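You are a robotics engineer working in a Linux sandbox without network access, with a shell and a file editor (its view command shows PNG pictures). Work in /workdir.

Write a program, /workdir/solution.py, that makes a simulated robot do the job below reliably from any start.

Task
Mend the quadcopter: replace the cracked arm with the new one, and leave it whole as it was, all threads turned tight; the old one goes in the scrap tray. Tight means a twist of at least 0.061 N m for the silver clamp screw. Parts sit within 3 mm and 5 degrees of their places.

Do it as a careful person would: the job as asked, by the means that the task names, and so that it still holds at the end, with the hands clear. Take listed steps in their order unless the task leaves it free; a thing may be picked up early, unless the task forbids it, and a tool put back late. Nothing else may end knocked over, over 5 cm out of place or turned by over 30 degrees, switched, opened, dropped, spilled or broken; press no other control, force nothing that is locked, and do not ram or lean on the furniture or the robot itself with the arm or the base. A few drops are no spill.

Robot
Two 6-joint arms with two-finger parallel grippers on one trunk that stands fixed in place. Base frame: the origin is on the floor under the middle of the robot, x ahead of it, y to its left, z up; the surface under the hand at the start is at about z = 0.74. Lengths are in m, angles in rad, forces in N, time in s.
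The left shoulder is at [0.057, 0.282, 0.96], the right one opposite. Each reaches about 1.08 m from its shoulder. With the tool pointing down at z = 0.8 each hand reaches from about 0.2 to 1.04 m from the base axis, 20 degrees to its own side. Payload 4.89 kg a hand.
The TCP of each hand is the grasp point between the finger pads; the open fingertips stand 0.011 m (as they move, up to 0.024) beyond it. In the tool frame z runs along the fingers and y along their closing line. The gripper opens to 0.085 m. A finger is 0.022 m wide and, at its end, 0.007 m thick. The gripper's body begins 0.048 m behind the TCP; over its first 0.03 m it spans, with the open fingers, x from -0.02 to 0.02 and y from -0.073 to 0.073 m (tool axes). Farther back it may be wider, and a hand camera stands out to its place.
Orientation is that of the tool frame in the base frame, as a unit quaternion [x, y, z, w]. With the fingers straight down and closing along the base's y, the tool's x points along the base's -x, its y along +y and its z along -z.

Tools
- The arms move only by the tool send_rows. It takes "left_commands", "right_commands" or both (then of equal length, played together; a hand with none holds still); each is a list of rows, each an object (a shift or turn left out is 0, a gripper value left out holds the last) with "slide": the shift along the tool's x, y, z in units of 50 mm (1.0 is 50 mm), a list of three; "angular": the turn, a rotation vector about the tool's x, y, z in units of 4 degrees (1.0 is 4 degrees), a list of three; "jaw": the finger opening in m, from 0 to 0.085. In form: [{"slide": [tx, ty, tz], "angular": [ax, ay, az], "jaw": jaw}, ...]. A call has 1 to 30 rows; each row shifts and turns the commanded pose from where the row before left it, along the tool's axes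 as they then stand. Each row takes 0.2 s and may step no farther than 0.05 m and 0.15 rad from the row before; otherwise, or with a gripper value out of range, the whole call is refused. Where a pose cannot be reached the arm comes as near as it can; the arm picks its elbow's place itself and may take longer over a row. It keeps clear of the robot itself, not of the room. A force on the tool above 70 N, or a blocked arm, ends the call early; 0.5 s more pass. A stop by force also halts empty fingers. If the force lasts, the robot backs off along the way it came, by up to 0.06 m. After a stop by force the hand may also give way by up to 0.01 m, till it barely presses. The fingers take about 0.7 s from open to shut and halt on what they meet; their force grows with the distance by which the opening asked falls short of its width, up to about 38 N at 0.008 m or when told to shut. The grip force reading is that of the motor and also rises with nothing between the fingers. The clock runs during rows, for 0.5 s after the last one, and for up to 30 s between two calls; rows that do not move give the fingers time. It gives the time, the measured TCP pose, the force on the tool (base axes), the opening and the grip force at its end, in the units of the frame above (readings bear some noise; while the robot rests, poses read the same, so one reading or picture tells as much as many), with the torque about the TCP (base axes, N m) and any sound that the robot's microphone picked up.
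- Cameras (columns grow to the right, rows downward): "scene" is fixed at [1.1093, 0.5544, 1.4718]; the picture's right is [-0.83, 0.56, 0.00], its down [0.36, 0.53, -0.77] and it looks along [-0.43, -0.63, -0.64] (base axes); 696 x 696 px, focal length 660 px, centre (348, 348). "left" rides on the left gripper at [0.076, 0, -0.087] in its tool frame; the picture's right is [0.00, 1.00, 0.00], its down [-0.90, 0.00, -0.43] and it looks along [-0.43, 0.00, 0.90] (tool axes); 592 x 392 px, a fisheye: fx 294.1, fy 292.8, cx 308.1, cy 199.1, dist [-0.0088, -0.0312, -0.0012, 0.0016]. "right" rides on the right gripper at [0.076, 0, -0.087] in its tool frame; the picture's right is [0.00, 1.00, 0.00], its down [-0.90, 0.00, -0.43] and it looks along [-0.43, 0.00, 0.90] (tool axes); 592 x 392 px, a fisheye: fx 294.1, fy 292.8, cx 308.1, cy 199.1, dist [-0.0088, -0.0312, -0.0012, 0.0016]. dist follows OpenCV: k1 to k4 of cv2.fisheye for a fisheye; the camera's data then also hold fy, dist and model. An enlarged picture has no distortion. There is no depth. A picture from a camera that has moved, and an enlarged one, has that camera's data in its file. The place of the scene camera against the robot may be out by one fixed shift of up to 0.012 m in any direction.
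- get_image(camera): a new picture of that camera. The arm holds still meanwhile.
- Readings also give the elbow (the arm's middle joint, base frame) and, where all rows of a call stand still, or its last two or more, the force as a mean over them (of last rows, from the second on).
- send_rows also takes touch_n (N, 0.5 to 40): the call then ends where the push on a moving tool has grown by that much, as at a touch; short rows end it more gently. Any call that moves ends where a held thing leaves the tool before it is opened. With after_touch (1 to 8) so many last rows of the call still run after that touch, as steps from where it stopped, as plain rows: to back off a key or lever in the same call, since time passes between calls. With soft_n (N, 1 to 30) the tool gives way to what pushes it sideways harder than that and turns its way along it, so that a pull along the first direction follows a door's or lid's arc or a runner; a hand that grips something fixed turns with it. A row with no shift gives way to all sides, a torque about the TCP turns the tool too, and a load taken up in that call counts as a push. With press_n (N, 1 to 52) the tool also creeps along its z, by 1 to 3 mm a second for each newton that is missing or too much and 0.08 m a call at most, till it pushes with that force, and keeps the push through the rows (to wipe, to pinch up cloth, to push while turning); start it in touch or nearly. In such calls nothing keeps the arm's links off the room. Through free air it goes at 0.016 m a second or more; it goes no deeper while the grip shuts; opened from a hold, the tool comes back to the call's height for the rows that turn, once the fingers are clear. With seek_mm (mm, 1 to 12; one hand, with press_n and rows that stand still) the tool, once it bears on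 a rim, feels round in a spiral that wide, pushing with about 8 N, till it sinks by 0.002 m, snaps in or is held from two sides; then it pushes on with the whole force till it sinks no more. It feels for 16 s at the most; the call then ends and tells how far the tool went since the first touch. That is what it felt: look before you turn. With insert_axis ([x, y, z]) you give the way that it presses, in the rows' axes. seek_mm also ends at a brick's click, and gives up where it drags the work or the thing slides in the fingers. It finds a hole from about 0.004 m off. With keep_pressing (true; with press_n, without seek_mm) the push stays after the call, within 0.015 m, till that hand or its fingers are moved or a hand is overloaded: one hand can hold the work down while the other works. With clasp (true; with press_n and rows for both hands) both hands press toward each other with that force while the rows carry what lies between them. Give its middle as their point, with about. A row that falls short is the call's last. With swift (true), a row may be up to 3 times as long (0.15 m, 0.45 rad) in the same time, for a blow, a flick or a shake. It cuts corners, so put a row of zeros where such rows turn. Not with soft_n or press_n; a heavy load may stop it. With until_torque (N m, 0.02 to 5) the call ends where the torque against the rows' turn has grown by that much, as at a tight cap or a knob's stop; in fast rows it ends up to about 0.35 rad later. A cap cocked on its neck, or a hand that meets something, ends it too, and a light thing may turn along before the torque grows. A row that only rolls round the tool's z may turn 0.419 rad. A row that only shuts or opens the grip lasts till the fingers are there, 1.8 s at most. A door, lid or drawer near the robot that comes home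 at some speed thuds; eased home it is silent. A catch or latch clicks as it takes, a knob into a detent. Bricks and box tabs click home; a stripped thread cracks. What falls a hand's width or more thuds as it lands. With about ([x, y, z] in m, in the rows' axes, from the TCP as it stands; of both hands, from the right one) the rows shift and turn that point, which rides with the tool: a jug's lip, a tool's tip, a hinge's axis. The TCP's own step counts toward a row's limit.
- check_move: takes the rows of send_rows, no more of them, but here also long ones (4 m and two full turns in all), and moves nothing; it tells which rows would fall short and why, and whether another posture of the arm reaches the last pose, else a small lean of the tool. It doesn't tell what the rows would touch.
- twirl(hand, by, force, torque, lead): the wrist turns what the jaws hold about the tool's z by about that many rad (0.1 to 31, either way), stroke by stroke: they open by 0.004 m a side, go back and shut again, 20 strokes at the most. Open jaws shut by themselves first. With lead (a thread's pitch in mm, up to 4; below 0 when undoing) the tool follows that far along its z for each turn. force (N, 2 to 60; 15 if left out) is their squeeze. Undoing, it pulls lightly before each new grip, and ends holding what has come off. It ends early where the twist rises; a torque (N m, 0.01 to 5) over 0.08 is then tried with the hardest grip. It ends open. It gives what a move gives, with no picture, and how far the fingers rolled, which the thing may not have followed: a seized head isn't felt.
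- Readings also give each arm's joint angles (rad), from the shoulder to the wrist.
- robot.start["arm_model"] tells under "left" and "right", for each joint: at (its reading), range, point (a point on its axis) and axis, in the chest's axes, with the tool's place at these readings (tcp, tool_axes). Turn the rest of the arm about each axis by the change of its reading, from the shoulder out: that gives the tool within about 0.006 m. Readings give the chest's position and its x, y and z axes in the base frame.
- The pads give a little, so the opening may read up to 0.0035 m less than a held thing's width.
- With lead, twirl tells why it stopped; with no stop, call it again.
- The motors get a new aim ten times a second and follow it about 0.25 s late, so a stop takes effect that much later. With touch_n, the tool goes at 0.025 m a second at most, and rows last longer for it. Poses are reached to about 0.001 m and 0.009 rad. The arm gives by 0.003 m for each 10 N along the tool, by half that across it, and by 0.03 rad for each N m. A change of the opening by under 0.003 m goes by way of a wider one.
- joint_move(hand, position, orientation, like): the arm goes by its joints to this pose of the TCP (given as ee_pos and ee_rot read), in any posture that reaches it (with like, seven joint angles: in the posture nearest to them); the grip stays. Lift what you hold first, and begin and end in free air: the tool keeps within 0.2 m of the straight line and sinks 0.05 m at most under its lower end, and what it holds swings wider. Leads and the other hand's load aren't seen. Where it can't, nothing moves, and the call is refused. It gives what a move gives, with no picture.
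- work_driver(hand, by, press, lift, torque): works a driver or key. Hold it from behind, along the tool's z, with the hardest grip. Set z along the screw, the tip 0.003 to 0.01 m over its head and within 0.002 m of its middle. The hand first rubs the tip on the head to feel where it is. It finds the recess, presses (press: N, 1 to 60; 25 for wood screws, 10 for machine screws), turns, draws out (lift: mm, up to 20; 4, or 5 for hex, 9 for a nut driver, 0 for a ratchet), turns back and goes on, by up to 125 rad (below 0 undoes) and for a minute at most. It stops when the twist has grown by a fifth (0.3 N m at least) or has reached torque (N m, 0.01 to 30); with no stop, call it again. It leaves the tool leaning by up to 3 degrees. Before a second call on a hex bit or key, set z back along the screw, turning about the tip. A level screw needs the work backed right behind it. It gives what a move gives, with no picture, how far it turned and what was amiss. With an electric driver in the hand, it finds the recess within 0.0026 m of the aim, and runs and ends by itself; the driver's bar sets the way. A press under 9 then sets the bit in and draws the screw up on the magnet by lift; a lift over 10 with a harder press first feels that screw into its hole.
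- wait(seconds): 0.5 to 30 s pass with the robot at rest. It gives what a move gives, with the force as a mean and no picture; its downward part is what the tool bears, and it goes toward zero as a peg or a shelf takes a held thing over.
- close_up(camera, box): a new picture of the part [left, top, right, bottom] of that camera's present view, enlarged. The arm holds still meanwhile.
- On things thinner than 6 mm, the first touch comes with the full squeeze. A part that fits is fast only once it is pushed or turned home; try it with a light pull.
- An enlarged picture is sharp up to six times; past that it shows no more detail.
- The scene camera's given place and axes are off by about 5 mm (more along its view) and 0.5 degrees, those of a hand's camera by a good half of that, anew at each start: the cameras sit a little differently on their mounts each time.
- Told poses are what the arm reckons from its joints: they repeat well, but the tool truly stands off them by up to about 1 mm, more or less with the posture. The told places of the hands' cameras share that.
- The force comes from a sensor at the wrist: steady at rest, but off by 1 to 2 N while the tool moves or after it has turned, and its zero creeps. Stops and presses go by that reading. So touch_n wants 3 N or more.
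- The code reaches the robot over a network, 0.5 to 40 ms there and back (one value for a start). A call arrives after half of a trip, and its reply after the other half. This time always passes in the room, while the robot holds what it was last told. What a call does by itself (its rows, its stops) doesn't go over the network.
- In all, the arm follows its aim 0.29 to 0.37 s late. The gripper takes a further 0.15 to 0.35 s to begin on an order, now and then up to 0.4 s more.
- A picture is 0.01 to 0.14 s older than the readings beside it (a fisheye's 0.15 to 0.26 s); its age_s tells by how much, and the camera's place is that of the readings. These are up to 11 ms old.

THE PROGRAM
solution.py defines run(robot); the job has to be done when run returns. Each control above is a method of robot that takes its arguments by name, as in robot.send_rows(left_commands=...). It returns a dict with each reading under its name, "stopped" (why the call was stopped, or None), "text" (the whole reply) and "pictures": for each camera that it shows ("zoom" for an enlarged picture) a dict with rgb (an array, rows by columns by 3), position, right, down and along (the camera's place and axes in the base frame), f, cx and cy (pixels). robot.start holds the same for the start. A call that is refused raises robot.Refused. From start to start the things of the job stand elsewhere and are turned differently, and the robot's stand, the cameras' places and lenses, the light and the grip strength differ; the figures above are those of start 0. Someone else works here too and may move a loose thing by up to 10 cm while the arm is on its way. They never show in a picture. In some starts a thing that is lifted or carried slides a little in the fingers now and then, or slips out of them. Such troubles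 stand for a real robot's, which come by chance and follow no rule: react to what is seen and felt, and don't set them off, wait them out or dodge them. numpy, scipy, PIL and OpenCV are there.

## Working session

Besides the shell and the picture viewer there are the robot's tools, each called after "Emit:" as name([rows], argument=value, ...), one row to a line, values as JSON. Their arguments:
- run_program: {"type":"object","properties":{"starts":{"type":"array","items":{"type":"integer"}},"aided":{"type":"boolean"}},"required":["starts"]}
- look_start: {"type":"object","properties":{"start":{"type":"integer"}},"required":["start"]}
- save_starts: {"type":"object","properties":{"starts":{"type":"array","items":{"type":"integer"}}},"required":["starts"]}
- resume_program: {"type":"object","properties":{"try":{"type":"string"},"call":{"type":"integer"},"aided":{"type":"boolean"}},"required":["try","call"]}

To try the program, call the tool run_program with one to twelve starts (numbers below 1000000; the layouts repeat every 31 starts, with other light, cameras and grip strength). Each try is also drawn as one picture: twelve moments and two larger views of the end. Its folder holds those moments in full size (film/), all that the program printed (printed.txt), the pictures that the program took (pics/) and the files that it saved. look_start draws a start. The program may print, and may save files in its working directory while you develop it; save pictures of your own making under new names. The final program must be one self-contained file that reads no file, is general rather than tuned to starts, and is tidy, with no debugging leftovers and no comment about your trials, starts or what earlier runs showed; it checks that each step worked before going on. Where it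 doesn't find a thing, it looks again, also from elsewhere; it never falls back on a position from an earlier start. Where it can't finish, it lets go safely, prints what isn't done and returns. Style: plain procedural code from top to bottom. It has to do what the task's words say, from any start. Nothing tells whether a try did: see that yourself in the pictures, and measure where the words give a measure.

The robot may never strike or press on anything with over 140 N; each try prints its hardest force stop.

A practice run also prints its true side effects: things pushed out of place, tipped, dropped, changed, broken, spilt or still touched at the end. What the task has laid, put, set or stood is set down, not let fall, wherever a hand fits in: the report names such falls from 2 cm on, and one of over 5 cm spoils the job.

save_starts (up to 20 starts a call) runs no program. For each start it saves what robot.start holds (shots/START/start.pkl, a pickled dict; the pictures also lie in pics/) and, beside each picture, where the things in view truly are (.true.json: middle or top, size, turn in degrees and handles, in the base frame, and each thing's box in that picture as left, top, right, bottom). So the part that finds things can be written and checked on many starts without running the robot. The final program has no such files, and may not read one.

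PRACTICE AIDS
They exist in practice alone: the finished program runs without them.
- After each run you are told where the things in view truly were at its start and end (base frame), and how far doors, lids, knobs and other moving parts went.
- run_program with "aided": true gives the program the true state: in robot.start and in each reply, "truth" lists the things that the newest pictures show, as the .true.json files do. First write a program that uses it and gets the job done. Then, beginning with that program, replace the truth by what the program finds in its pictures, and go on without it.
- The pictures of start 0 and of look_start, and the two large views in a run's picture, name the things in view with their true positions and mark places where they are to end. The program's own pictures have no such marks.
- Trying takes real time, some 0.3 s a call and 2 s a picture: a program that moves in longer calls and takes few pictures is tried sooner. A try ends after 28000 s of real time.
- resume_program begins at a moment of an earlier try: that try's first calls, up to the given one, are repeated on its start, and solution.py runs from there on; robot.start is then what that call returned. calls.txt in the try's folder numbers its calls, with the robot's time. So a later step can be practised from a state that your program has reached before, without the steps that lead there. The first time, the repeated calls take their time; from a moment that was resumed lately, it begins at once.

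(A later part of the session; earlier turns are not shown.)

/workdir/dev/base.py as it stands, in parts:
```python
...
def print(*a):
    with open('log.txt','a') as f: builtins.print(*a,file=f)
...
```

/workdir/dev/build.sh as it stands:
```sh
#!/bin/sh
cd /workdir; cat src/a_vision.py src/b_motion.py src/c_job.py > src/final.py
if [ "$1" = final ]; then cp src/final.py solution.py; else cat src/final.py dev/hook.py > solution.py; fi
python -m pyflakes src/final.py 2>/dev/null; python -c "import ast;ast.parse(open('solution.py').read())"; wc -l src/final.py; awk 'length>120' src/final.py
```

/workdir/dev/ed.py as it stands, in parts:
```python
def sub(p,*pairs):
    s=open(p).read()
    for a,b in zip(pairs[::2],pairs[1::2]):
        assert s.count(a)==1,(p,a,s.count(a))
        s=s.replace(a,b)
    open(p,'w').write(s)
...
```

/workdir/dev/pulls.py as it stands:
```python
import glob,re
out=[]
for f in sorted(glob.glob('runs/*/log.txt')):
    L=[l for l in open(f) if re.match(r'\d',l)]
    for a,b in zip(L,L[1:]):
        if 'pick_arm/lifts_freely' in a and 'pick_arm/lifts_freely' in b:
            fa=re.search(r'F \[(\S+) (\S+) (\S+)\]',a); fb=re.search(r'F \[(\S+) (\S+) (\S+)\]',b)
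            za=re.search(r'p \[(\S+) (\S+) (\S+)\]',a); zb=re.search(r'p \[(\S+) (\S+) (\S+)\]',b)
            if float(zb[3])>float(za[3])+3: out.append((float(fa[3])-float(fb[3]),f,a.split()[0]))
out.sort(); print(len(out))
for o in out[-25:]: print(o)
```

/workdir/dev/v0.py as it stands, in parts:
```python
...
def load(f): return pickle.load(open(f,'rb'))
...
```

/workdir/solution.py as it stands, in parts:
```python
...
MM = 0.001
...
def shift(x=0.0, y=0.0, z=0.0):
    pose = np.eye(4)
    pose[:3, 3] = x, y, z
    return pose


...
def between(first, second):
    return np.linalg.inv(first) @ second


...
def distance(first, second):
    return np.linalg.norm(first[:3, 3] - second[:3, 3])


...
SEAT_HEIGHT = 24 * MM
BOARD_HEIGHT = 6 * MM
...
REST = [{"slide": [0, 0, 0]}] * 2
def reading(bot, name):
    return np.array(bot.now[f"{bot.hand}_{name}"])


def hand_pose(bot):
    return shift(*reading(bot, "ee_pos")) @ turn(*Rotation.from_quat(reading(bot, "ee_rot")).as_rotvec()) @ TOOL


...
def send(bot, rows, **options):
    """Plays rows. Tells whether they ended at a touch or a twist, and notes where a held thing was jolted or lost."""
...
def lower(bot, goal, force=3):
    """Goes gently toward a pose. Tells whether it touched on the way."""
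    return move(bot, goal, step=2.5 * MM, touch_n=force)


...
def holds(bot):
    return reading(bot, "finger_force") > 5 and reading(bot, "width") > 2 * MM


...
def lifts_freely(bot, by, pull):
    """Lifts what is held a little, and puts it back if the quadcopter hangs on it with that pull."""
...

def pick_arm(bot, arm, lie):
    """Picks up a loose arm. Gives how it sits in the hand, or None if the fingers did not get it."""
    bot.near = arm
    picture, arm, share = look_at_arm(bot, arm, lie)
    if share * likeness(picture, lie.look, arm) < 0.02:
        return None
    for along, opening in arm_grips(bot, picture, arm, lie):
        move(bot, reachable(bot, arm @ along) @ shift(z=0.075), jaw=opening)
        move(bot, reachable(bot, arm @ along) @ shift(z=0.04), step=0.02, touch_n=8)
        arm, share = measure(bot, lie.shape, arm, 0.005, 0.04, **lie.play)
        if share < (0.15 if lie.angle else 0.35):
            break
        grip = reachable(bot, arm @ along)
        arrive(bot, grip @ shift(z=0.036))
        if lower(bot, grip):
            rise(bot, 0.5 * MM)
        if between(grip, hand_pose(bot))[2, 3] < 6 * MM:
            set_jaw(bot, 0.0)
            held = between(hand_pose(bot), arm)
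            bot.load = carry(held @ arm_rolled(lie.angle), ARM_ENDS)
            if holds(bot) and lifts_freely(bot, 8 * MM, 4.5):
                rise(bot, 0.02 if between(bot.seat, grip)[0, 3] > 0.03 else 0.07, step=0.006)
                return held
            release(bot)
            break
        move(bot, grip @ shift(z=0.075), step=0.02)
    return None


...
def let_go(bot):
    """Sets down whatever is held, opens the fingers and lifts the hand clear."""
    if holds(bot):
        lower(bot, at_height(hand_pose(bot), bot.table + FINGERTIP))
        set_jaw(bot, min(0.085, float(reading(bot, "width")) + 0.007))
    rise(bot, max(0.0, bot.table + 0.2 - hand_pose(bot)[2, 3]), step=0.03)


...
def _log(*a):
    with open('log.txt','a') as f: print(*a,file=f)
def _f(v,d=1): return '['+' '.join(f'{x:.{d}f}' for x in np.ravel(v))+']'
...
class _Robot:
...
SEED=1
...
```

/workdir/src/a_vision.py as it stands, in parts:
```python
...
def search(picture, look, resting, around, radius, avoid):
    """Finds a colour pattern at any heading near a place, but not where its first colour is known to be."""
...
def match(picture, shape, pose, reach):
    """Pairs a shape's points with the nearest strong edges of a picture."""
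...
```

```bash
cd /workdir && cat > dev/scz.py <<'E'
import glob,pickle,sys
for d in sorted(glob.glob('runs/03[012]_start*')):
    f=sorted(glob.glob(d+'/k*.pkl'))[-1]; p=pickle.load(open(f,'rb'))
    print(d[5:],[(t['centre'][2],t['yaw']) for t in p['truth'] if t['name'].startswith('silver clamp')], [t['yaw'] for t in p['truth'] if t['name'].startswith('red arm')])
print([t for t in p['truth'] if t['name'].startswith('silver clamp')][0])
E
python dev/scz.py; ls runs/032_start111 | grep -v '^k'
```

```text
030_start66 [(0.759, 28.0), (0.759, 50.0)] [-180.0]
030_start72 [(0.766, 55.0), (0.766, 52.0)] [-137.0]
030_start85 [(0.766, 28.0), (0.766, -7.0)] [180.0]
030_start86 [(0.766, 0.0), (0.766, -7.0)] [179.0]
030_start87 [(0.766, 4.0), (0.766, 2.0)] [180.0]
030_start88 [(0.766, 3.0), (0.766, 4.0)] [179.0]
030_start89 [(0.766, 16.0), (0.766, 6.0)] [179.0]
030_start90 [(0.759, 22.0), (0.759, 46.0)] [179.0]
030_start91 [(0.766, 8.0), (0.766, 11.0)] [180.0]
030_start92 [(0.766, 15.0), (0.766, 7.0)] [-180.0]
030_start93 [(0.766, 21.0), (0.766, 18.0)] [-179.0]
030_start94 [(0.766, 17.0), (0.766, 16.0)] [-180.0]
031_start100 [(0.759, 47.0), (0.759, 46.0)] [179.0]
031_start101 [(0.766, 1.0), (0.766, -2.0)] [178.0]
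031_start102 [(0.766, 86.0), (0.766, 79.0)] [-136.0]
031_start103 [(0.766, 58.0), (0.766, 61.0)] [-136.0]
031_start104 [(0.766, 56.0), (0.766, 61.0)] [-136.0]
031_start66 [(0.766, 32.0), (0.766, 27.0)] [-179.0]
031_start90 [(0.759, 24.0), (0.759, 44.0)] [179.0]
031_start95 [(0.766, 5.0), (0.766, 2.0)] [180.0]
031_start96 [(0.766, 13.0), (0.766, 11.0)] [179.0]
031_start97 [(0.766, 24.0), (0.766, 19.0)] [178.0]
031_start98 [(0.766, 10.0), (0.766, 4.0)] [-179.0]
031_start99 [(0.766, 18.0), (0.766, 15.0)] [-180.0]
032_start100 [(0.766, -2.0), (0.766, -9.0)] [-180.0]
032_start105 [(0.766, -58.0), (0.766, -2.0)] [178.0]
032_start106 [(0.766, 9.0), (0.766, 3.0)] [-180.0]
032_start107 [(0.766, 7.0), (0.766, -3.0)] [180.0]
032_start108 [(0.766, 25.0), (0.766, 6.0)] [180.0]
032_start109 [(0.766, -5.0), (0.766, -13.0)] [179.0]
032_start110 [(0.766, 4.0), (0.766, 7.0)] [-180.0]
032_start111 [(0.766, -50.0), (0.766, 4.0)] [179.0]
032_start112 [(0.766, -12.0), (0.766, -12.0)] [179.0]
032_start113 [(0.759, 44.0), (0.759, 43.0)] [180.0]
032_start114 [(0.766, 31.0), (0.766, 20.0)] [179.0]
032_start90 [(0.766, -1.0), (0.766, 1.0)] [178.0]
{'name': 'silver clamp screw', 'centre': [0.873, 0.09, 0.766], 'size': [0.008, 0.008, 0.027], 'yaw': -1.0, 'tilt': 0, 'foot_top_z': [0.753, 0.78]}
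cal.pkl
calls.txt
film
film.png
fits.pkl
log.txt
pics
printed.txt
solution.py
```

```bash
cd /workdir && python - <<'E'
import cv2,numpy as np
ims=[cv2.imread(f'runs/032_start113/k{n}.png') for n in ('103','108','207','212')]
ims=[cv2.resize(i,(int(i.shape[1]*420/i.shape[0]),420)) for i in ims]
cv2.imwrite('dev/t.png',np.vstack([np.hstack(ims[:2]),np.hstack(ims[2:])]))
E
```

```text
(no output)
```

View /workdir/dev/t.png

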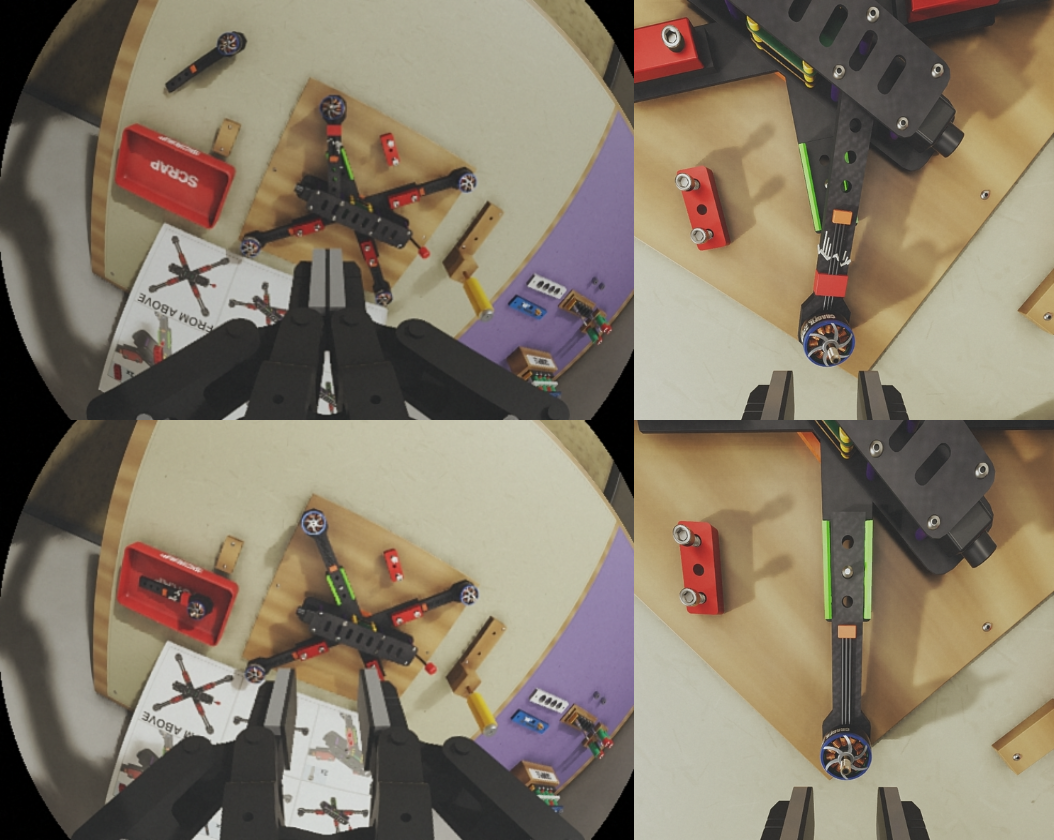

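```bash
cd /workdir && cat > dev/pulls2.py <<'E'
import glob,re,cv2,numpy as np,pickle
cases=[('014_start8',118),('024_start76',220),('014_start15',115),('024_start75',176),('014_start16',117),('024_start82',135),('014_start15',158),('016_start8',113),('014_start21',110),('020_start56',121),('016_start24',117),('016_start27',157),('020_start60',157),('020_start60',177),('032_start110',126)]
ims=[]
for r,n in cases:
    fs=[f for f in sorted(glob.glob(f'runs/{r}/k*.png')) if int(f[-7:-4])<n]
    im=cv2.resize(cv2.imread(fs[-1]),(300,300)); cv2.putText(im,f'{r}:{n}',(2,14),0,0.5,(255,0,255),1); ims.append(im)
    L=[l for l in open(f'runs/{r}/log.txt') if re.match(r'\d',l)]
    print(r,n)
    for l in L:
        k=int(l.split()[0])
        if n-1<=k<=n+3: print('   ',re.sub(r' Tz.* w',' w',l)[:130].rstrip())
    q=[(int(l.split()[0]),re.search(r'lon\[[^\]]*\]\S*',l)[0]) for l in L if 'lon[' in l]
    print('    quad',[x for x in q if x[0]<n][-1:],[x for x in q if x[0]>n][:1],q[-1:])
cv2.imwrite('dev/t.png',np.vstack([np.hstack(ims[i:i+5]) for i in range(0,15,5)]))
E
python dev/pulls2.py
```

```text
014_start8 118
    117 scrap_cracked_arm/pick_arm/set_jaw t 250.2 p [733.8 -127.3 769.8] F [1.3 -0.9 1.4] w 7.2 g 28.5 j6 1.405
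    118 scrap_cracked_arm/pick_arm/lifts_freely t 251.6 p [733.8 -127.3 769.8] F [1.6 -1.3 1.9] w 7.2 g 28.5 j6 1.405
    119 scrap_cracked_arm/pick_arm/lifts_freely t 254.4 p [733.2 -127.0 777.2] F [-0.2 -0.3 -1.0] w 7.2 g 28.5 j6 1.407
    120 scrap_cracked_arm/pick_arm/rise t 256.2 p [733.1 -126.8 797.8] F [0.1 -0.1 -0.7] w 6.7 g 28.3 j6 1.407
    121 scrap_cracked_arm/carry_arm t 257.5 p [733.4 -126.9 817.2] F [-0.2 -0.4 -1.0] w 6.7 g 28.4 j6 1.407
    quad [(112, 'lon[893 54 778]/-134/0')] [(125, 'lon[893 54 778]/-134/0')] [(576, 'lon[893 54 778]/-134/0')]
024_start76 220
    219 scrap_cracked_arm/pick_arm/set_jaw t 409.0 p [806.2 115.9 771.4] F [0.3 -0.9 1.8] w 6.8 g 31.9 j6 -2.852
    220 scrap_cracked_arm/pick_arm/lifts_freely t 410.4 p [806.2 116.0 771.4] F [0.4 -0.7 2.0] w 6.8 g 31.9 j6 -2.852
    221 scrap_cracked_arm/pick_arm/lifts_freely t 413.1 p [806.1 116.3 778.5] F [0.9 0.1 -0.9] w 6.8 g 31.6 j6 -2.852
    222 scrap_cracked_arm/pick_arm/rise t 414.9 p [805.9 116.4 798.6] F [1.1 -0.3 -0.6] w 6.8 g 32.0 j6 -2.852
    223 scrap_cracked_arm/lay_in_tray/carry_arm t 416.3 p [805.7 116.4 840.6] F [0.7 0.0 -1.2] w 6.8 g 31.7 j6 -2.852
    quad [(214, 'lon[964 125 778]/-134/0')] [(227, 'lon[964 125 778]/-134/0')] [(412, 'lon[963 125 778]/-135/0')]
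014_start15 115
    114 scrap_cracked_arm/pick_arm/set_jaw t 247.5 p [774.4 117.9 770.9] F [-0.4 0.2 2.6] w 7.2 g 39.2 j6 2.997
    115 scrap_cracked_arm/pick_arm/lifts_freely t 249.1 p [774.4 117.9 770.9] F [0.1 0.4 2.8] w 7.2 g 39.4 j6 2.997
    116 scrap_cracked_arm/pick_arm/lifts_freely t 252.0 p [774.4 117.8 778.1] F [-0.2 0.0 -0.2] w 7.2 g 39.0 j6 2.997
    117 scrap_cracked_arm/pick_arm/rise t 253.9 p [774.4 117.8 798.1] F [0.1 0.1 -0.8] w 6.8 g 38.4 j6 2.997
    118 scrap_cracked_arm/carry_arm t 255.3 p [774.3 117.7 817.9] F [-0.2 0.0 -0.2] w 6.8 g 38.8 j6 2.997
    quad [(110, 'lon[929 90 778]/-136/0')] [(122, 'lon[929 90 778]/-136/0')] [(351, 'lon[929 90 778]/-136/0')]
024_start75 176
    175 fit_new_arm/pick_arm/set_jaw t 359.6 p [684.4 12.3 769.8] F [0.0 0.0 2.7] w 7.1 g 43.6 j6 -2.796
    176 fit_new_arm/pick_arm/lifts_freely t 361.1 p [684.4 12.3 769.8] F [0.1 -0.2 2.4] w 6.9 g 44.0 j6 -2.796
    177 fit_new_arm/pick_arm/lifts_freely t 363.9 p [684.3 12.3 777.1] F [-0.3 -0.4 -1.1] w 6.9 g 43.7 j6 -2.796
    178 fit_new_arm/pick_arm/rise t 365.8 p [684.7 12.2 797.0] F [0.0 -0.1 -0.9] w 6.9 g 43.3 j6 -2.796
    179 fit_new_arm/lay_down/carry_arm t 367.1 p [684.6 12.1 815.9] F [0.2 0.0 -1.3] w 6.9 g 43.4 j6 -2.796
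    quad [(170, 'lon[858 19 778]/-134/0')] [(187, 'lon[858 19 778]/-134/0')] [(311, 'lon[858 18 778]/-135/0')]
014_start16 117
    116 scrap_cracked_arm/pick_arm/set_jaw t 252.0 p [714.2 50.5 770.8] F [-0.3 -0.3 3.5] w 6.6 g 42.5 j6 -2.883
    117 scrap_cracked_arm/pick_arm/lifts_freely t 253.4 p [714.2 50.6 770.8] F [0.6 0.0 2.5] w 6.6 g 42.6 j6 -2.883
    118 scrap_cracked_arm/pick_arm/lifts_freely t 256.3 p [714.1 50.9 777.6] F [-0.3 -0.3 -1.1] w 6.6 g 42.4 j6 -2.882
    119 scrap_cracked_arm/pick_arm/lifts_freely t 258.1 p [713.9 50.8 771.2] F [-0.3 0.0 -0.2] w 6.6 g 42.7 j6 -2.882
    120 pick_arm/release/set_jaw t 259.4 p [713.9 50.8 771.2] F [-0.1 0.1 0.3] w 16.8 g 0.0 j6 -2.882
    quad [(111, 'lon[893 54 778]/-134/0')] [(123, 'lon[893 54 778]/-134/0')] [(421, 'lon[893 54 778]/-134/0')]
024_start82 135
    134 scrap_cracked_arm/pick_arm/set_jaw t 268.8 p [753.2 14.0 770.7] F [0.3 -1.2 2.8] w 6.8 g 24.5 j6 -2.854
    135 scrap_cracked_arm/pick_arm/lifts_freely t 270.1 p [753.1 14.3 770.7] F [-0.4 -0.6 2.7] w 6.8 g 23.4 j6 -2.855
    136 scrap_cracked_arm/pick_arm/lifts_freely t 272.7 p [752.5 14.5 777.5] F [0.1 0.1 -1.2] w 6.8 g 23.7 j6 -2.854
    137 scrap_cracked_arm/pick_arm/rise t 274.5 p [752.8 14.4 797.7] F [-0.3 -0.1 -1.1] w 6.8 g 23.8 j6 -2.854
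    138 scrap_cracked_arm/lay_in_tray/carry_arm t 275.9 p [752.6 14.3 840.3] F [-0.2 0.0 -1.1] w 6.8 g 23.7 j6 -2.854
    quad [(129, 'lon[929 19 778]/-136/0')] [(142, 'lon[929 19 778]/-136/0')] [(276, 'lon[928 19 778]/-136/0')]
014_start15 158
    157 fit_new_arm/pick_arm/set_jaw t 340.4 p [738.6 16.4 765.6] F [0.2 0.8 3.9] w 16.0 g 37.4 j6 -0.215
    158 fit_new_arm/pick_arm/lifts_freely t 342.0 p [738.6 16.4 765.6] F [-0.2 0.6 3.5] w 16.0 g 37.3 j6 -0.215
    159 fit_new_arm/pick_arm/lifts_freely t 344.9 p [738.4 16.7 772.2] F [-0.1 -0.1 -0.6] w 16.0 g 37.6 j6 -0.215
    160 fit_new_arm/pick_arm/lifts_freely t 346.9 p [739.2 16.1 765.3] F [0.1 0.0 -0.3] w 16.0 g 37.9 j6 -0.215
    161 pick_arm/release/set_jaw t 348.2 p [739.1 16.0 765.3] F [0.1 0.1 0.6] w 26.4 g 0.1 j6 -0.215
    quad [(152, 'lon[929 90 778]/-136/0')] [(164, 'lon[929 90 778]/-136/0')] [(351, 'lon[929 90 778]/-136/0')]
016_start8 113
    112 scrap_cracked_arm/pick_arm/set_jaw t 234.5 p [717.5 35.3 770.5] F [0.0 0.5 3.9] w 6.7 g 29.0 j6 -2.609
    113 scrap_cracked_arm/pick_arm/lifts_freely t 235.9 p [717.4 35.3 770.5] F [0.0 0.2 3.5] w 6.7 g 28.9 j6 -2.609
    114 scrap_cracked_arm/pick_arm/lifts_freely t 238.5 p [717.1 35.4 777.2] F [0.0 0.1 -0.9] w 6.7 g 29.0 j6 -2.609
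    115 scrap_cracked_arm/pick_arm/rise t 240.4 p [717.1 35.4 797.5] F [0.4 -0.2 -0.7] w 6.7 g 28.8 j6 -2.609
    116 scrap_cracked_arm/lay_in_tray/carry_arm t 241.6 p [716.8 35.3 817.7] F [-0.1 0.1 -0.7] w 6.7 g 28.9 j6 -2.609
    quad [(109, 'lon[893 54 778]/-134/0')] [(120, 'lon[893 54 778]/-134/0')] [(241, 'lon[893 54 778]/-134/0')]
014_start21 110
    109 scrap_cracked_arm/pick_arm/set_jaw t 239.9 p [789.2 130.4 770.6] F [0.7 3.8 3.6] w 7.2 g 42.2 j6 3.005
    110 scrap_cracked_arm/pick_arm/lifts_freely t 241.4 p [789.2 130.5 770.6] F [1.0 3.7 3.1] w 7.2 g 41.6 j6 3.007
    111 scrap_cracked_arm/pick_arm/lifts_freely t 244.1 p [788.5 130.9 776.4] F [0.5 3.7 -1.4] w 7.2 g 41.7 j6 3.004
    112 scrap_cracked_arm/pick_arm/lifts_freely t 245.8 p [789.9 130.4 771.1] F [-0.4 3.6 0.1] w 7.2 g 41.8 j6 3.011
    113 pick_arm/release/set_jaw t 247.1 p [790.3 129.5 771.8] F [0.2 1.1 -0.1] w 16.7 g 0.0 j6 3.004
    quad [(105, 'lon[929 90 778]/-136/0')] [(116, 'lon[928 89 778]/-134/0')] [(315, 'lon[929 90 778]/-136/0')]
020_start56 121
    120 scrap_cracked_arm/pick_arm/set_jaw t 245.5 p [625.3 -160.6 772.1] F [-0.5 -0.2 4.0] w 7.2 g 21.8 j6 0.944
    121 scrap_cracked_arm/pick_arm/lifts_freely t 246.9 p [625.3 -160.6 772.1] F [0.0 0.2 4.0] w 7.2 g 21.8 j6 0.944
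    122 scrap_cracked_arm/pick_arm/lifts_freely t 249.5 p [625.2 -160.6 777.5] F [0.0 -0.4 -0.8] w 7.2 g 21.3 j6 0.944
    123 scrap_cracked_arm/pick_arm/lifts_freely t 251.1 p [625.0 -160.8 773.1] F [0.5 0.1 -0.6] w 7.2 g 21.6 j6 0.944
    124 pick_arm/release/set_jaw t 252.5 p [625.0 -160.8 773.1] F [0.1 0.1 0.1] w 17.3 g 0.0 j6 0.944
    quad [(115, 'lon[858 19 778]/-136/0')] [(127, 'lon[858 19 778]/-136/0')] [(290, 'lon[858 19 778]/-136/0')]
016_start24 117
    116 scrap_cracked_arm/pick_arm/set_jaw t 246.7 p [747.5 11.8 770.1] F [-0.8 1.1 3.7] w 6.8 g 35.6 j6 -2.178
    117 scrap_cracked_arm/pick_arm/lifts_freely t 248.2 p [747.5 11.7 770.1] F [-0.6 1.2 3.8] w 6.8 g 36.0 j6 -2.178
    118 scrap_cracked_arm/pick_arm/lifts_freely t 251.0 p [747.5 11.6 777.1] F [0.4 0.4 -1.3] w 6.8 g 35.7 j6 -2.178
    119 scrap_cracked_arm/pick_arm/lifts_freely t 252.9 p [747.3 11.8 770.3] F [0.1 0.4 0.6] w 6.8 g 35.6 j6 -2.178
    120 pick_arm/release/set_jaw t 254.1 p [747.3 11.8 770.3] F [0.4 0.3 -0.3] w 16.8 g 0.1 j6 -2.178
    quad [(111, 'lon[893 54 778]/-134/0')] [(123, 'lon[893 54 778]/-134/0')] [(442, 'lon[893 54 778]/-135/0')]
016_start27 157
    156 scrap_cracked_arm/pick_arm/set_jaw t 284.5 p [848.1 127.4 771.3] F [1.1 0.3 3.5] w 16.8 g 32.7 j6 -3.005
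    157 scrap_cracked_arm/pick_arm/lifts_freely t 285.9 p [848.0 127.4 771.3] F [1.1 0.2 3.6] w 16.8 g 32.7 j6 -3.005
    158 scrap_cracked_arm/pick_arm/lifts_freely t 288.7 p [847.0 127.0 776.6] F [-0.4 -0.6 -1.5] w 16.8 g 32.7 j6 -3.005
    159 scrap_cracked_arm/pick_arm/lifts_freely t 290.3 p [848.4 127.6 771.8] F [-0.9 -0.4 -1.9] w 16.8 g 32.7 j6 -3.007
    160 pick_arm/release/set_jaw t 291.5 p [848.4 127.6 771.9] F [-0.5 -0.2 -1.2] w 26.4 g 0.0 j6 -3.007
    quad [(151, 'lon[964 125 778]/-135/0')] [(166, 'lon[964 125 778]/-135/0')] [(288, 'lon[964 124 778]/-135/0')]
020_start60 157
    156 fit_new_arm/pick_arm/set_jaw t 305.1 p [637.0 -208.9 777.2] F [-2.6 0.9 10.8] w 10.0 g 44.3 j6 1.487
    157 fit_new_arm/pick_arm/lifts_freely t 306.5 p [637.2 -208.7 777.4] F [-2.3 1.7 10.9] w 9.6 g 45.1 j6 1.487
    158 fit_new_arm/pick_arm/lifts_freely t 309.4 p [637.9 -208.5 782.3] F [-0.2 0.6 5.7] w 7.2 g 44.6 j6 1.484
    159 fit_new_arm/pick_arm/lifts_freely t 311.0 p [637.6 -209.1 781.7] F [0.1 1.4 12.4] w 7.2 g 44.4 j6 1.487
    160 pick_arm/release/set_jaw t 312.6 p [637.5 -209.1 781.2] F [0.1 0.4 0.0] w 16.8 g 0.0 j6 1.489
    quad [(151, 'lon[858 19 778]/-134/0')] [(163, 'lon[858 19 778]/-134/0')] [(353, 'lon[858 19 778]/-134/0')]
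020_start60 177
    176 fit_new_arm/pick_arm/set_jaw t 336.0 p [638.1 -208.8 776.8] F [-3.2 1.4 11.5] w 9.6 g 44.4 j6 1.492
    177 fit_new_arm/pick_arm/lifts_freely t 337.4 p [638.2 -208.8 776.9] F [-2.7 1.8 11.0] w 9.2 g 44.8 j6 1.492
    178 fit_new_arm/pick_arm/lifts_freely t 340.2 p [638.1 -207.9 781.3] F [-1.3 -0.1 5.2] w 7.2 g 45.2 j6 1.489
    179 fit_new_arm/pick_arm/lifts_freely t 341.9 p [639.0 -209.5 780.7] F [-1.8 2.8 11.3] w 7.2 g 44.6 j6 1.496
    180 pick_arm/release/set_jaw t 343.5 p [639.3 -209.5 780.3] F [-0.4 0.1 0.2] w 16.8 g 0.2 j6 1.496
    quad [(171, 'lon[858 19 778]/-134/0')] [(183, 'lon[858 19 778]/-134/0')] [(353, 'lon[858 19 778]/-134/0')]
032_start110 126
    125 scrap_cracked_arm/pick_arm/set_jaw t 257.5 p [813.9 -56.0 775.9] F [-3.6 1.2 12.1] w 9.2 g 38.6 j6 1.15
    126 scrap_cracked_arm/pick_arm/lifts_freely t 258.9 p [814.1 -56.0 776.1] F [-3.0 0.9 12.7] w 9.2 g 38.6 j6 1.152
    127 scrap_cracked_arm/pick_arm/lifts_freely t 261.7 p [814.4 -56.5 779.9] F [-0.9 0.1 5.5] w 7.1 g 39.0 j6 1.15
    128 scrap_cracked_arm/pick_arm/lifts_freely t 263.1 p [814.7 -56.0 779.3] F [-2.1 -0.1 10.2] w 7.1 g 39.2 j6 1.15
    129 pick_arm/release/set_jaw t 265.2 p [814.7 -56.0 779.7] F [-1.1 -0.3 -0.4] w 16.8 g 0.1 j6 1.15
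    quad [(120, 'lon[964 125 778]/-134/0')] [(132, 'lon[964 125 778]/-134/0')] [(395, 'lon[964 125 778]/-135/0')]
```

View /workdir/dev/t.png

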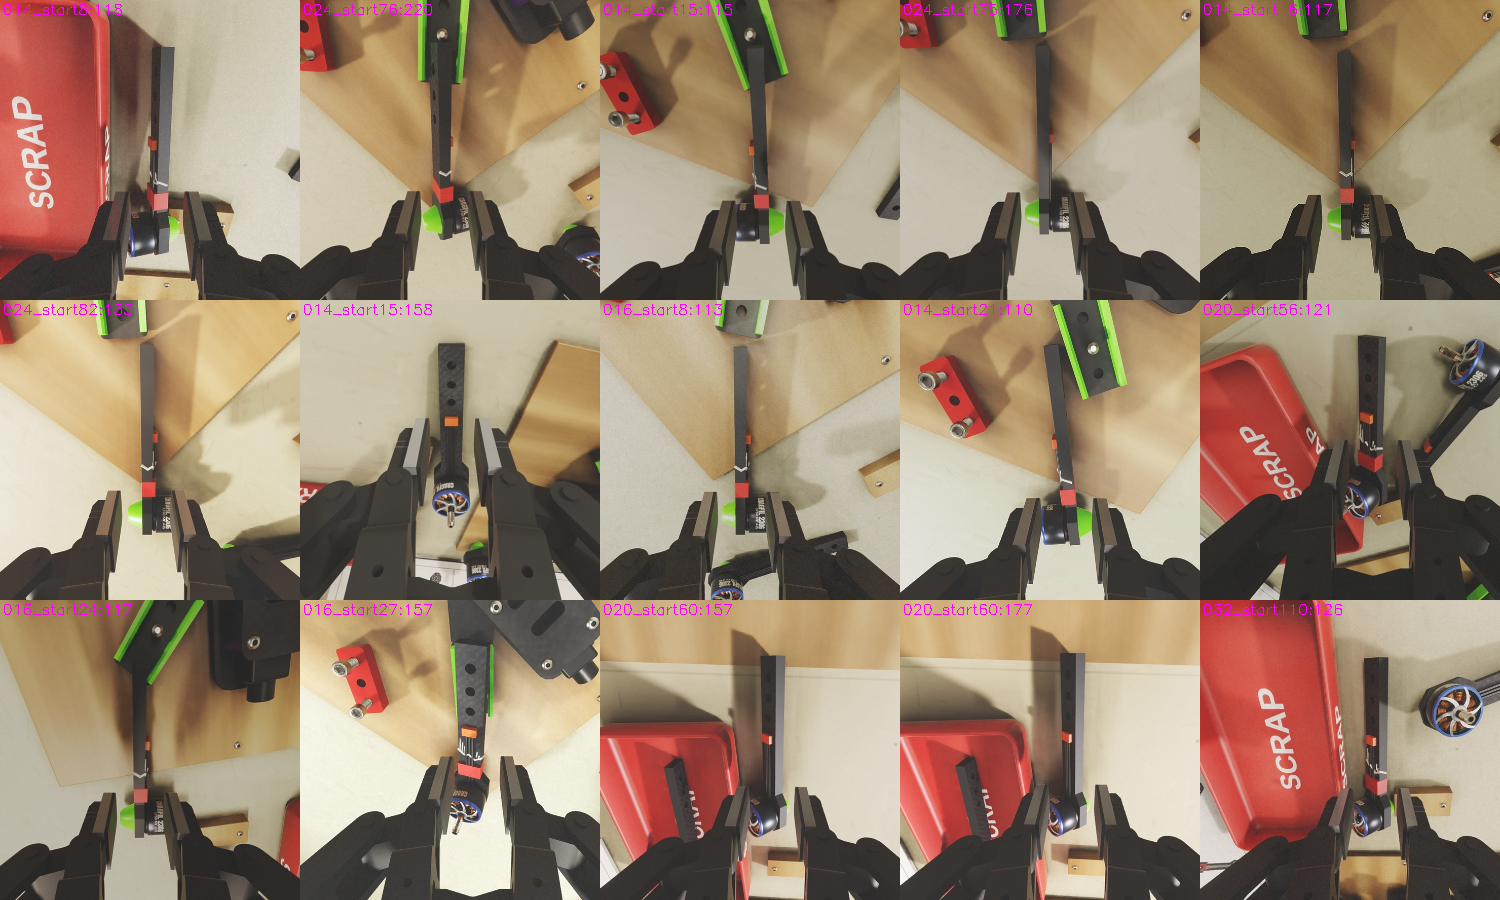

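```bash
cd /workdir && sed -i 's/out.append((float(fa\[3\])-float(fb\[3\])/out.append((-float(fb[3])/' dev/pulls.py && python dev/pulls.py | tail -12; cat dev/ed.py; sed -n 95,120p runs/032_start113/calls.txt
```

```text
(1.6, 'runs/025_start19/log.txt', '195')
(1.6, 'runs/030_start91/log.txt', '191')
(1.7, 'runs/014_start14/log.txt', '202')
(1.7, 'runs/031_start104/log.txt', '242')
(1.7, 'runs/031_start95/log.txt', '223')
(1.7, 'runs/032_start100/log.txt', '182')
(1.7, 'runs/032_start111/log.txt', '257')
(1.8, 'runs/024_start79/log.txt', '118')
(1.9, 'runs/024_start83/log.txt', '278')
(2.1, 'runs/019_start33/log.txt', '157')
(2.2, 'runs/031_start95/log.txt', '248')
(3.7, 'runs/032_start113/log.txt', '117')
def sub(p,*pairs):
    s=open(p).read()
    for a,b in zip(pairs[::2],pairs[1::2]):
        assert s.count(a)==1,(p,a,s.count(a))
        s=s.replace(a,b)
    open(p,'w').write(s)
def cut(p,a,b,new):
    s=open(p).read(); i=s.index(a); j=s.index(b,i) if b else len(s)
    open(p,'w').write(s[:i]+new+s[j:])
A,B,C='src/a_vision.py','src/b_motion.py','src/c_job.py'
95 213.0 s send_rows
96 214.2 s send_rows
97 214.3 s get_image
98 216.6 s send_rows
99 220.7 s send_rows
100 220.7 s get_image
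101 221.2 s close_up
102 224.8 s send_rows
103 224.8 s get_image
104 227.8 s close_up
105 228.2 s close_up
106 228.7 s close_up
107 233.1 s send_rows
108 233.1 s close_up
109 237.8 s send_rows
110 240.3 s send_rows
111 240.3 s close_up
112 244.8 s send_rows
113 246.1 s send_rows
114 247.4 s send_rows
115 251.5 s send_rows
116 252.8 s send_rows
117 254.3 s send_rows
118 257.2 s send_rows
119 259.1 s send_rows
120 260.6 s send_rows
```

```bash
cd /workdir && for i in 5 6 7 8 9; do echo "--- $i"; head -c 900 dev/exp$i.py; done; grep -n "" runs/032_start113/log.txt | sed -n 60,75p | cut -c1-200
```

```text
--- 5

# over-tightening trial, development only
_tighten0=tighten_screws
def _tighten(bot):
    _tighten0(bot)
    hook=bot.robot; bot.robot=hook.r
    yaws=lambda:[t['yaw'] for t in bot.robot.get_image(camera='left')['truth'] if 'screw' in t['name']]
    a=yaws(); head=straddle(bot,13); snd=''
    for k in range(8):
        stroke(bot,head,STROKE/2,-STROKE); snd+='CRACK' if 'crack' in bot.now['text'] else ''
    b=yaws(); send(bot,[{'jaw':HEAD_OPENING}]+roll_rows(STROKE/2))
    bot.now=bot.robot.twirl(hand='left',by=6,force=60,torque=2.0); snd+='CRACK' if 'crack' in bot.now['text'] else ''
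    print('OVER',a,b,yaws(),snd); leave_screw(bot); bot.robot=hook
tighten_screws=_tighten
--- 6

def _exp(robot):
    bot = SimpleNamespace(robot=robot, now=robot.start, hand="left", mount=np.eye(4), table=0.74, seat=None, near=None, filled_tray=None)
    rng=np.random.default_rng(int(abs(robot.start['left_ee_pos'][0])*1e5)); U=rng.uniform
    find_cracked_arm(bot); undo_screws(bot); set_clamp_aside(bot); clamp=find_clamp(bot,bot.spot)
    def state():
        p=snap(bot); t=[t for t in p['truth'] if t['name']=='red arm clamp'][0]; sc=[t for t in p['truth'] if 'screw' in t['name']]
        T=between(bot.seat,shift(*t['centre'])@turn(z=np.radians(t['yaw'])))
        return f"{_f(T[:2,3]*1e3,0)}y{np.degrees(rotvec(T)[2]):.0f} t{t['tilt']} s{[round(1e3*np.linalg.norm(np.subtract(s['centre'],t['centre']))) for s in sc]}".replace(', ',','),t['tilt']
    for k in range(5):
        if not take(bot,reachable(bot,clamp@CLAMP_GRIP),PART_WIDTH): print('no grip'); break
        a,b=(0.09,0.0) --- 7

def _exp(robot):
    bot = SimpleNamespace(robot=robot, now=robot.start, hand="left", mount=np.eye(4), table=0.74, seat=None, near=None, filled_tray=None)
    rng=np.random.default_rng(int(abs(robot.start['left_ee_pos'][0])*1e5)); U=rng.uniform
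    find_cracked_arm(bot); undo_screws(bot); set_clamp_aside(bot); clamp=find_clamp(bot,bot.spot)
    def state():
        p=snap(bot); t=[t for t in p['truth'] if t['name']=='red arm clamp'][0]; sc=[t for t in p['truth'] if 'screw' in t['name']]
        T=between(bot.seat,shift(*t['centre'])@turn(z=np.radians(t['yaw'])))
        return f"{_f(T[:2,3]*1e3,0)}y{np.degrees(rotvec(T)[2]):.0f} t{t['tilt']} s{[round(1e3*np.linalg.norm(np.subtract(s['centre'],t['centre']))) for s in sc]}".replace(', ',',')
    # near the rail
    take_clamp(bot,clamp); g=bot.seat@shift(U(-0.005,0.02),bot.free_side*0.036,-0.018); park_clamp(bot,g@CLAMP_GRIP)
    clamp=fi--- 8

def _exp(robot):
    bot = SimpleNamespace(robot=robot, now=robot.start, hand="left", mount=np.eye(4), table=0.74, seat=None, near=None, filled_tray=None)
    rng=np.random.default_rng(int(abs(robot.start['left_ee_pos'][0])*1e5)); U=rng.uniform
    find_cracked_arm(bot); undo_screws(bot); set_clamp_aside(bot); clamp=find_clamp(bot,bot.spot)
    def state():
        p=snap(bot); t=[t for t in p['truth'] if t['name']=='red arm clamp'][0]; sc=[t for t in p['truth'] if 'screw' in t['name']]
        T=between(bot.seat,shift(*t['centre'])@turn(z=np.radians(t['yaw'])))
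        return f"{_f(T[:2,3]*1e3,0)}y{np.degrees(rotvec(T)[2]):.0f} t{t['tilt']} s{[round(1e3*np.linalg.norm(np.subtract(s['centre'],t['centre']))) for s in sc]}".replace(', ',',')
    # tip it
    P=rolled_to(bot,front(bot,0.1*bot.free_side),2.9*round(wrist_roll(bot,bot.seat)/np.pi))
    clamp=find_clamp(bot,move_by_ends(bot,cl--- 9

def run(robot):
    robot=_Robot(robot)
    bot = SimpleNamespace(robot=robot, now=robot.start, hand="left", mount=np.eye(4), table=0.74, seat=None, near=None, filled_tray=None)
    def screws():
        move(bot,reachable(bot,bot.seat@shift(0.03,0,0.08)),jaw=0.05)
        return [(t['centre'][2],t['yaw']) for t in snap(bot)['truth'] if 'screw' in t['name']]
    set_jaw(bot,0.06)
    bot.seat=_true([t for t in snap(bot)['truth'] if t['name']=='red arm clamp'][0])
    calibrate_camera(bot); feel_height(bot); print('before',screws())
    print([drive_screw(bot,x,2) for x in SCREWS],'after',screws())
60:37 undo_screws/undo_screw/rise t 83.7 p [846.8 18.7 803.0] F [-0.7 0.5 -2.7] Tz -0.18 w 8.1 g 29.7 j6 2.847  
61:38 undo_screw/leave_screw/set_jaw t 85.5 p [846.8 18.7 803.0] F [-0.5 0.6 -2.5] Tz -0.18 w 14.0 g 0.1 j6 2.847  
62:39 undo_screw/leave_screw/rise t 87.0 p [847.0 18.7 822.8] F [-0.9 0.4 -2.1] Tz -0.19 w 14.0 g 0.1 j6 2.847  
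63:40 straddle/look_at_clamp/travel_near t 91.1 p [828.9 19.1 829.5] F [1.1 0.0 1.4] Tz 0.14 w 14.0 g 0.1 j6 -2.819  
64:41 measure_seat/measure/zoom PIC left TRUTH new[664 -105 761]/96/6 red[860 19 769]/180/0 sil[873 19 766]/-135/0 sil[847 19 770]/44/0 cra[819 19 772]/180/0 lon[929 19 778]/-135/0 scr[789 -219 755]/-
65:   fit mixed share 0.97 moved [-0.4 0.1 -0.0] [0.0 0.0 -0.0] at [859.9 18.5 764.1] ERR [0.1 0.5 0.1] [-0.0 -0.0 -0.1]
66:42 undo_screw/straddle/arrive t 94.3 p [873.0 18.1 817.8] F [-0.4 0.5 -0.1] Tz 0.0 w 14.0 g 0.1 j6 -0.002  
67:43 undo_screw/straddle/arrive t 95.6 p [873.0 18.1 817.9] F [-0.3 -0.3 -0.5] Tz -0.01 w 14.0 g 0.0 j6 -0.002  
68:44 undo_screw/straddle/arrive t 96.9 p [873.0 19.1 818.0] F [-0.2 -0.6 -0.6] Tz -0.01 w 14.0 g 0.1 j6 -0.003  
69:45 undo_screw/straddle/lower t 99.6 p [872.5 18.1 800.6] F [0.0 0.5 0.8] Tz -0.01 w 14.0 g 0.0 j6 -0.002 {'touch_n': 3} 
70:46 undo_screws/undo_screw/stroke t 101.9 p [872.3 18.3 800.1] F [0.0 0.2 2.3] Tz 0.14 w 14.0 g 0.0 j6 -2.848  
71:47 undo_screws/undo_screw/stroke t 107.0 p [873.4 18.2 801.0] F [-0.7 0.6 -2.0] Tz -0.19 w 7.3 g 29.3 j6 2.848  
72:48 undo_screws/undo_screw/stroke t 111.1 p [873.5 18.4 800.8] F [0.9 -0.1 2.4] Tz 0.14 w 13.2 g 0.1 j6 -2.852  
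73:49 undo_screws/undo_screw/stroke t 115.6 p [872.7 18.2 801.8] F [-1.1 0.8 -1.9] Tz -0.19 w 8.1 g 29.9 j6 2.845  
74:50 undo_screws/undo_screw/stroke t 119.5 p [872.8 18.2 801.5] F [0.1 0.5 2.0] Tz 0.14 w 13.2 g 0.1 j6 -2.847  
75:51 undo_screws/undo_screw/stroke t 124.0 p [872.7 18.5 802.2] F [-1.6 1.5 1.1] Tz -0.21 w 7.3 g 29.8 j6 2.85  
```

```bash
cd /workdir && python - <<'E'
import sys; sys.path.insert(0,'dev')
from ed import *
sub(C,'''def pick_arm(bot, arm, lie):''','''def lift_clear(bot, arm):
    """Lifts a loose arm a little, drawing it out lengthwise if its root is caught. Tells whether it came free."""
    lifts = 3 if distance(arm, bot.seat) < 0.05 else 1
    for _ in range(lifts + 3):
        if not (lifts and holds(bot)):
            break
        if lifts_freely(bot, 8 * MM, 2.9 + reading(bot, "ft_force")[2]):
            lifts -= 1
        else:
            lower(bot, shift(*0.012 * arm[:2, 0], 1 * MM) @ hand_pose(bot), force=5)
    return holds(bot) and not lifts


def pick_arm(bot, arm, lie):''',
'if holds(bot) and lifts_freely(bot, 8 * MM, 4.5):','if lift_clear(bot, arm):')
E
dev/build.sh
python - <<'E'
import pickle,numpy as np
c=pickle.load(open('/workdir/runs/032_start113/cal.pkl','rb'))
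open('/workdir/solution.py','a').write(f'''
def run(robot):
    robot=_Robot(robot)
    bot = SimpleNamespace(robot=robot, now=robot.start, hand="left", mount=np.array({c['mount'].tolist()}), table=0.74, jolts=0,
                          seat=np.array({c['seat'].tolist()}), spot=None, free_side=-1, load=None, near=None, filled_tray=None)
    bot.table=bot.seat[2,3]-SEAT_HEIGHT; bot.spot=bot.seat @ shift(0, -0.07, BOARD_HEIGHT - SEAT_HEIGHT); bot.near=bot.seat@shift(0.045)
    global lift_cracked_arm
    lift_cracked_arm=lambda bot:None
    for step in (scrap_cracked_arm,fit_new_arm): step(bot)
    let_go(bot)
''')
E
```

```text
1218 src/final.py
```

Emit:
resume_program(try="032_start113", call=98, aided=true)

```text
start 113: the program ran to its end; ended at 368 s after 82 calls; force stops 0; side effects: none; picture: runs/033_start113/film.png
truly, at the start (base frame, m): new arm middle [0.664, -0.105, 0.761], turned 96.0 degrees; red arm clamp middle [0.859, 0.019, 0.769], turned 180.0 degrees; silver clamp screw middle [0.872, 0.019, 0.766], turned -135.0 degrees; silver clamp screw middle [0.846, 0.019, 0.766], turned -135.0 degrees; cracked arm middle [0.818, 0.019, 0.772], turned 180.0 degrees; scrap tray top [0.789, -0.219, 0.744], turned -135.0 degrees; scrap tray middle [0.789, -0.219, 0.755], turned -135.0 degrees
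truly, at the end (base frame, m): new arm middle [0.819, 0.018, 0.772], turned -179.0 degrees; red arm clamp middle [0.86, 0.088, 0.751], turned 180.0 degrees; silver clamp screw middle [0.873, 0.089, 0.759], turned 44.0 degrees; silver clamp screw middle [0.847, 0.089, 0.759], turned 43.0 degrees; cracked arm middle [0.791, -0.221, 0.765], turned 51.0 degrees; scrap tray top [0.789, -0.219, 0.744], turned -135.0 degrees; long-range quadcopter middle [0.929, 0.019, 0.778], turned -134.0 degrees; scrap tray middle [0.789, -0.219, 0.755], turned -135.0 degrees; yellow hex driver middle [1.08, 0.157, 0.815], turned -135.0 degrees; leaflet middle [1.075, -0.2, 0.873], turned -134.0 degrees
```

```bash
cd /workdir && grep "lift_clear\|pick_arm/rise\|pick_arm/set_jaw" runs/033_start113/log.txt | cut -c1-190; cat dev/exp3.py
```

```text
22 scrap_cracked_arm/pick_arm/set_jaw t 255.8 p [812.8 24.5 784.0] F [0.7 -0.1 -0.3] Tz 0.0 w 16.8 g 30.3 j6 -3.005  
23 pick_arm/lift_clear/lifts_freely t 257.3 p [812.8 24.5 784.0] F [0.3 0.1 -0.2] Tz -0.01 w 16.8 g 29.7 j6 -3.005  
24 pick_arm/lift_clear/lifts_freely t 260.0 p [813.2 24.9 791.0] F [0.2 0.8 -3.3] Tz 0.01 w 16.5 g 29.3 j6 -3.004  
25 pick_arm/lift_clear/lifts_freely t 261.9 p [812.8 24.4 784.4] F [0.0 0.3 -1.8] Tz 0.02 w 16.5 g 29.8 j6 -3.002  
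26 pick_arm/lift_clear/lower t 264.0 p [801.9 28.0 786.2] F [0.8 0.7 -0.7] Tz -0.03 w 16.5 g 29.6 j6 -3.002 {'touch_n': 5} 
27 pick_arm/lift_clear/lifts_freely t 265.5 p [801.9 27.9 786.2] F [0.7 0.6 -0.8] Tz -0.02 w 16.5 g 29.6 j6 -3.002  
28 pick_arm/lift_clear/lifts_freely t 268.4 p [801.0 27.9 793.7] F [0.3 0.6 -1.2] Tz -0.04 w 16.5 g 29.4 j6 -3.002  
29 pick_arm/lift_clear/lifts_freely t 269.9 p [801.0 27.9 793.7] F [0.3 0.2 -1.1] Tz -0.03 w 16.5 g 29.8 j6 -3.002  
30 pick_arm/lift_clear/lifts_freely t 272.6 p [801.1 27.8 802.2] F [0.6 0.6 -0.6] Tz -0.04 w 16.5 g 29.8 j6 -3.002  
31 pick_arm/lift_clear/lifts_freely t 274.1 p [801.1 27.8 802.2] F [0.3 0.4 -1.0] Tz -0.03 w 16.5 g 29.8 j6 -3.002  
32 pick_arm/lift_clear/lifts_freely t 276.8 p [800.9 27.7 810.0] F [0.6 -0.2 -1.8] Tz -0.02 w 16.5 g 30.2 j6 -3.002  
33 scrap_cracked_arm/pick_arm/rise t 278.7 p [801.3 27.6 829.9] F [0.7 0.2 -1.1] Tz -0.03 w 16.5 g 30.2 j6 -3.002  
62 fit_new_arm/pick_arm/set_jaw t 336.0 p [663.8 -101.8 768.7] F [-0.4 -0.6 0.3] Tz 0.01 w 16.0 g 29.5 j6 2.251  
63 pick_arm/lift_clear/lifts_freely t 337.5 p [663.8 -101.7 768.7] F [-0.4 -0.4 0.7] Tz 0.01 w 16.0 g 29.6 j6 2.251  
64 pick_arm/lift_clear/lifts_freely t 340.2 p [663.8 -101.7 776.7] F [0.0 0.3 -0.8] Tz 0.01 w 16.0 g 29.4 j6 2.25  
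65 fit_new_arm/pick_arm/rise t 342.1 p [663.9 -101.8 796.4] F [-0.3 0.3 -1.0] Tz -0.01 w 16.0 g 29.6 j6 2.25  

# forced drops, development only
_D={'rng':None,'plan':None}
_move0=move
def _move(bot,*goals,**k):
    w=[];fr=_sys._getframe(1)
    while fr: w.append(fr.f_code.co_name); fr=fr.f_back
    if _D['rng'] is None:
        _D['rng']=r=np.random.default_rng(int(abs(bot.robot.start['left_ee_pos'][0])*1e5)+SEED); _D['plan']={'scrap_cracked_arm':r.choice([1,1,1,3,3]),'fit_new_arm':r.choice([0,1,3,3,5,5]),'set_clamp_aside':r.choice([0,1,99,99,99]),'put_clamp_back':r.choice([0,1,99,99,99])}
    for step in _D['plan']:
        if step in w and w[0] in('carry_arm','seat_new_arm','carry_clamp') and holds(bot):
            _D['plan'][step]-=1
            if _D['plan'][step]==-1:
                a=hand_pose(bot); f=_D['rng'].uniform(0.05,0.45) if (step=='scrap_cracked_arm' and distance(a,bot.seat)<0.1) else _D['rng'].uniform(0.55,1)
                if step=='put_clamp_back': f=_D['rng'].choice([0.3,1])
                _move0(bot,shift(*(goals[0][:3,3]-a[:3,3])*f)@a,**k); _log('   FORCED DROP',step,_f(between(bot.seat,hand_pose(bot))[:3,3]*1e3,0))
                send(bot,[{'jaw':0.026}]+2*REST); send(bot,[{'jaw':0.0}]); bot.near=hand_pose(bot)
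    return _move0(bot,*goals,**k)
move=_move
```

```bash
cd /workdir && cat > dev/exp10.py <<'E'

# forced drops over the seat, development only
_D={'rng':None,'plan':None}
_move0=move
def _move(bot,*goals,**k):
    w=[];fr=_sys._getframe(1)
    while fr: w.append(fr.f_code.co_name); fr=fr.f_back
    if _D['rng'] is None:
        _D['rng']=r=np.random.default_rng(int(abs(bot.robot.start['left_ee_pos'][0])*1e5)+SEED); _D['plan']={'scrap_cracked_arm':r.choice([0,0,1]),'fit_new_arm':r.choice([4,5,5,5])}
    for step in _D['plan']:
        if step in w and w[0] in('carry_arm','seat_new_arm') and holds(bot):
            n=_D['plan'][step]; _D['plan'][step]-=1
            if _D['plan'][step]==-1:
                a=hand_pose(bot); far=distance(a,goals[0])>0.1; f=_D['rng'].uniform(0.0,0.2) if far else _D['rng'].uniform(0.2,1)
                _move0(bot,shift(*(goals[0][:3,3]-a[:3,3])*f)@a,**k); _log('   FORCED DROP',step,_f(between(bot.seat,hand_pose(bot))[:3,3]*1e3,0))
                send(bot,[{'jaw':_D['rng'].choice([0.0165,0.026])}]+2*REST); send(bot,[{'jaw':0.0}]); bot.near=hand_pose(bot)
    return _move0(bot,*goals,**k)
move=_move
E
dev/build.sh; (echo "SEED=1"; cat dev/exp10.py) >> solution.py
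```

```text
1218 src/final.py
```

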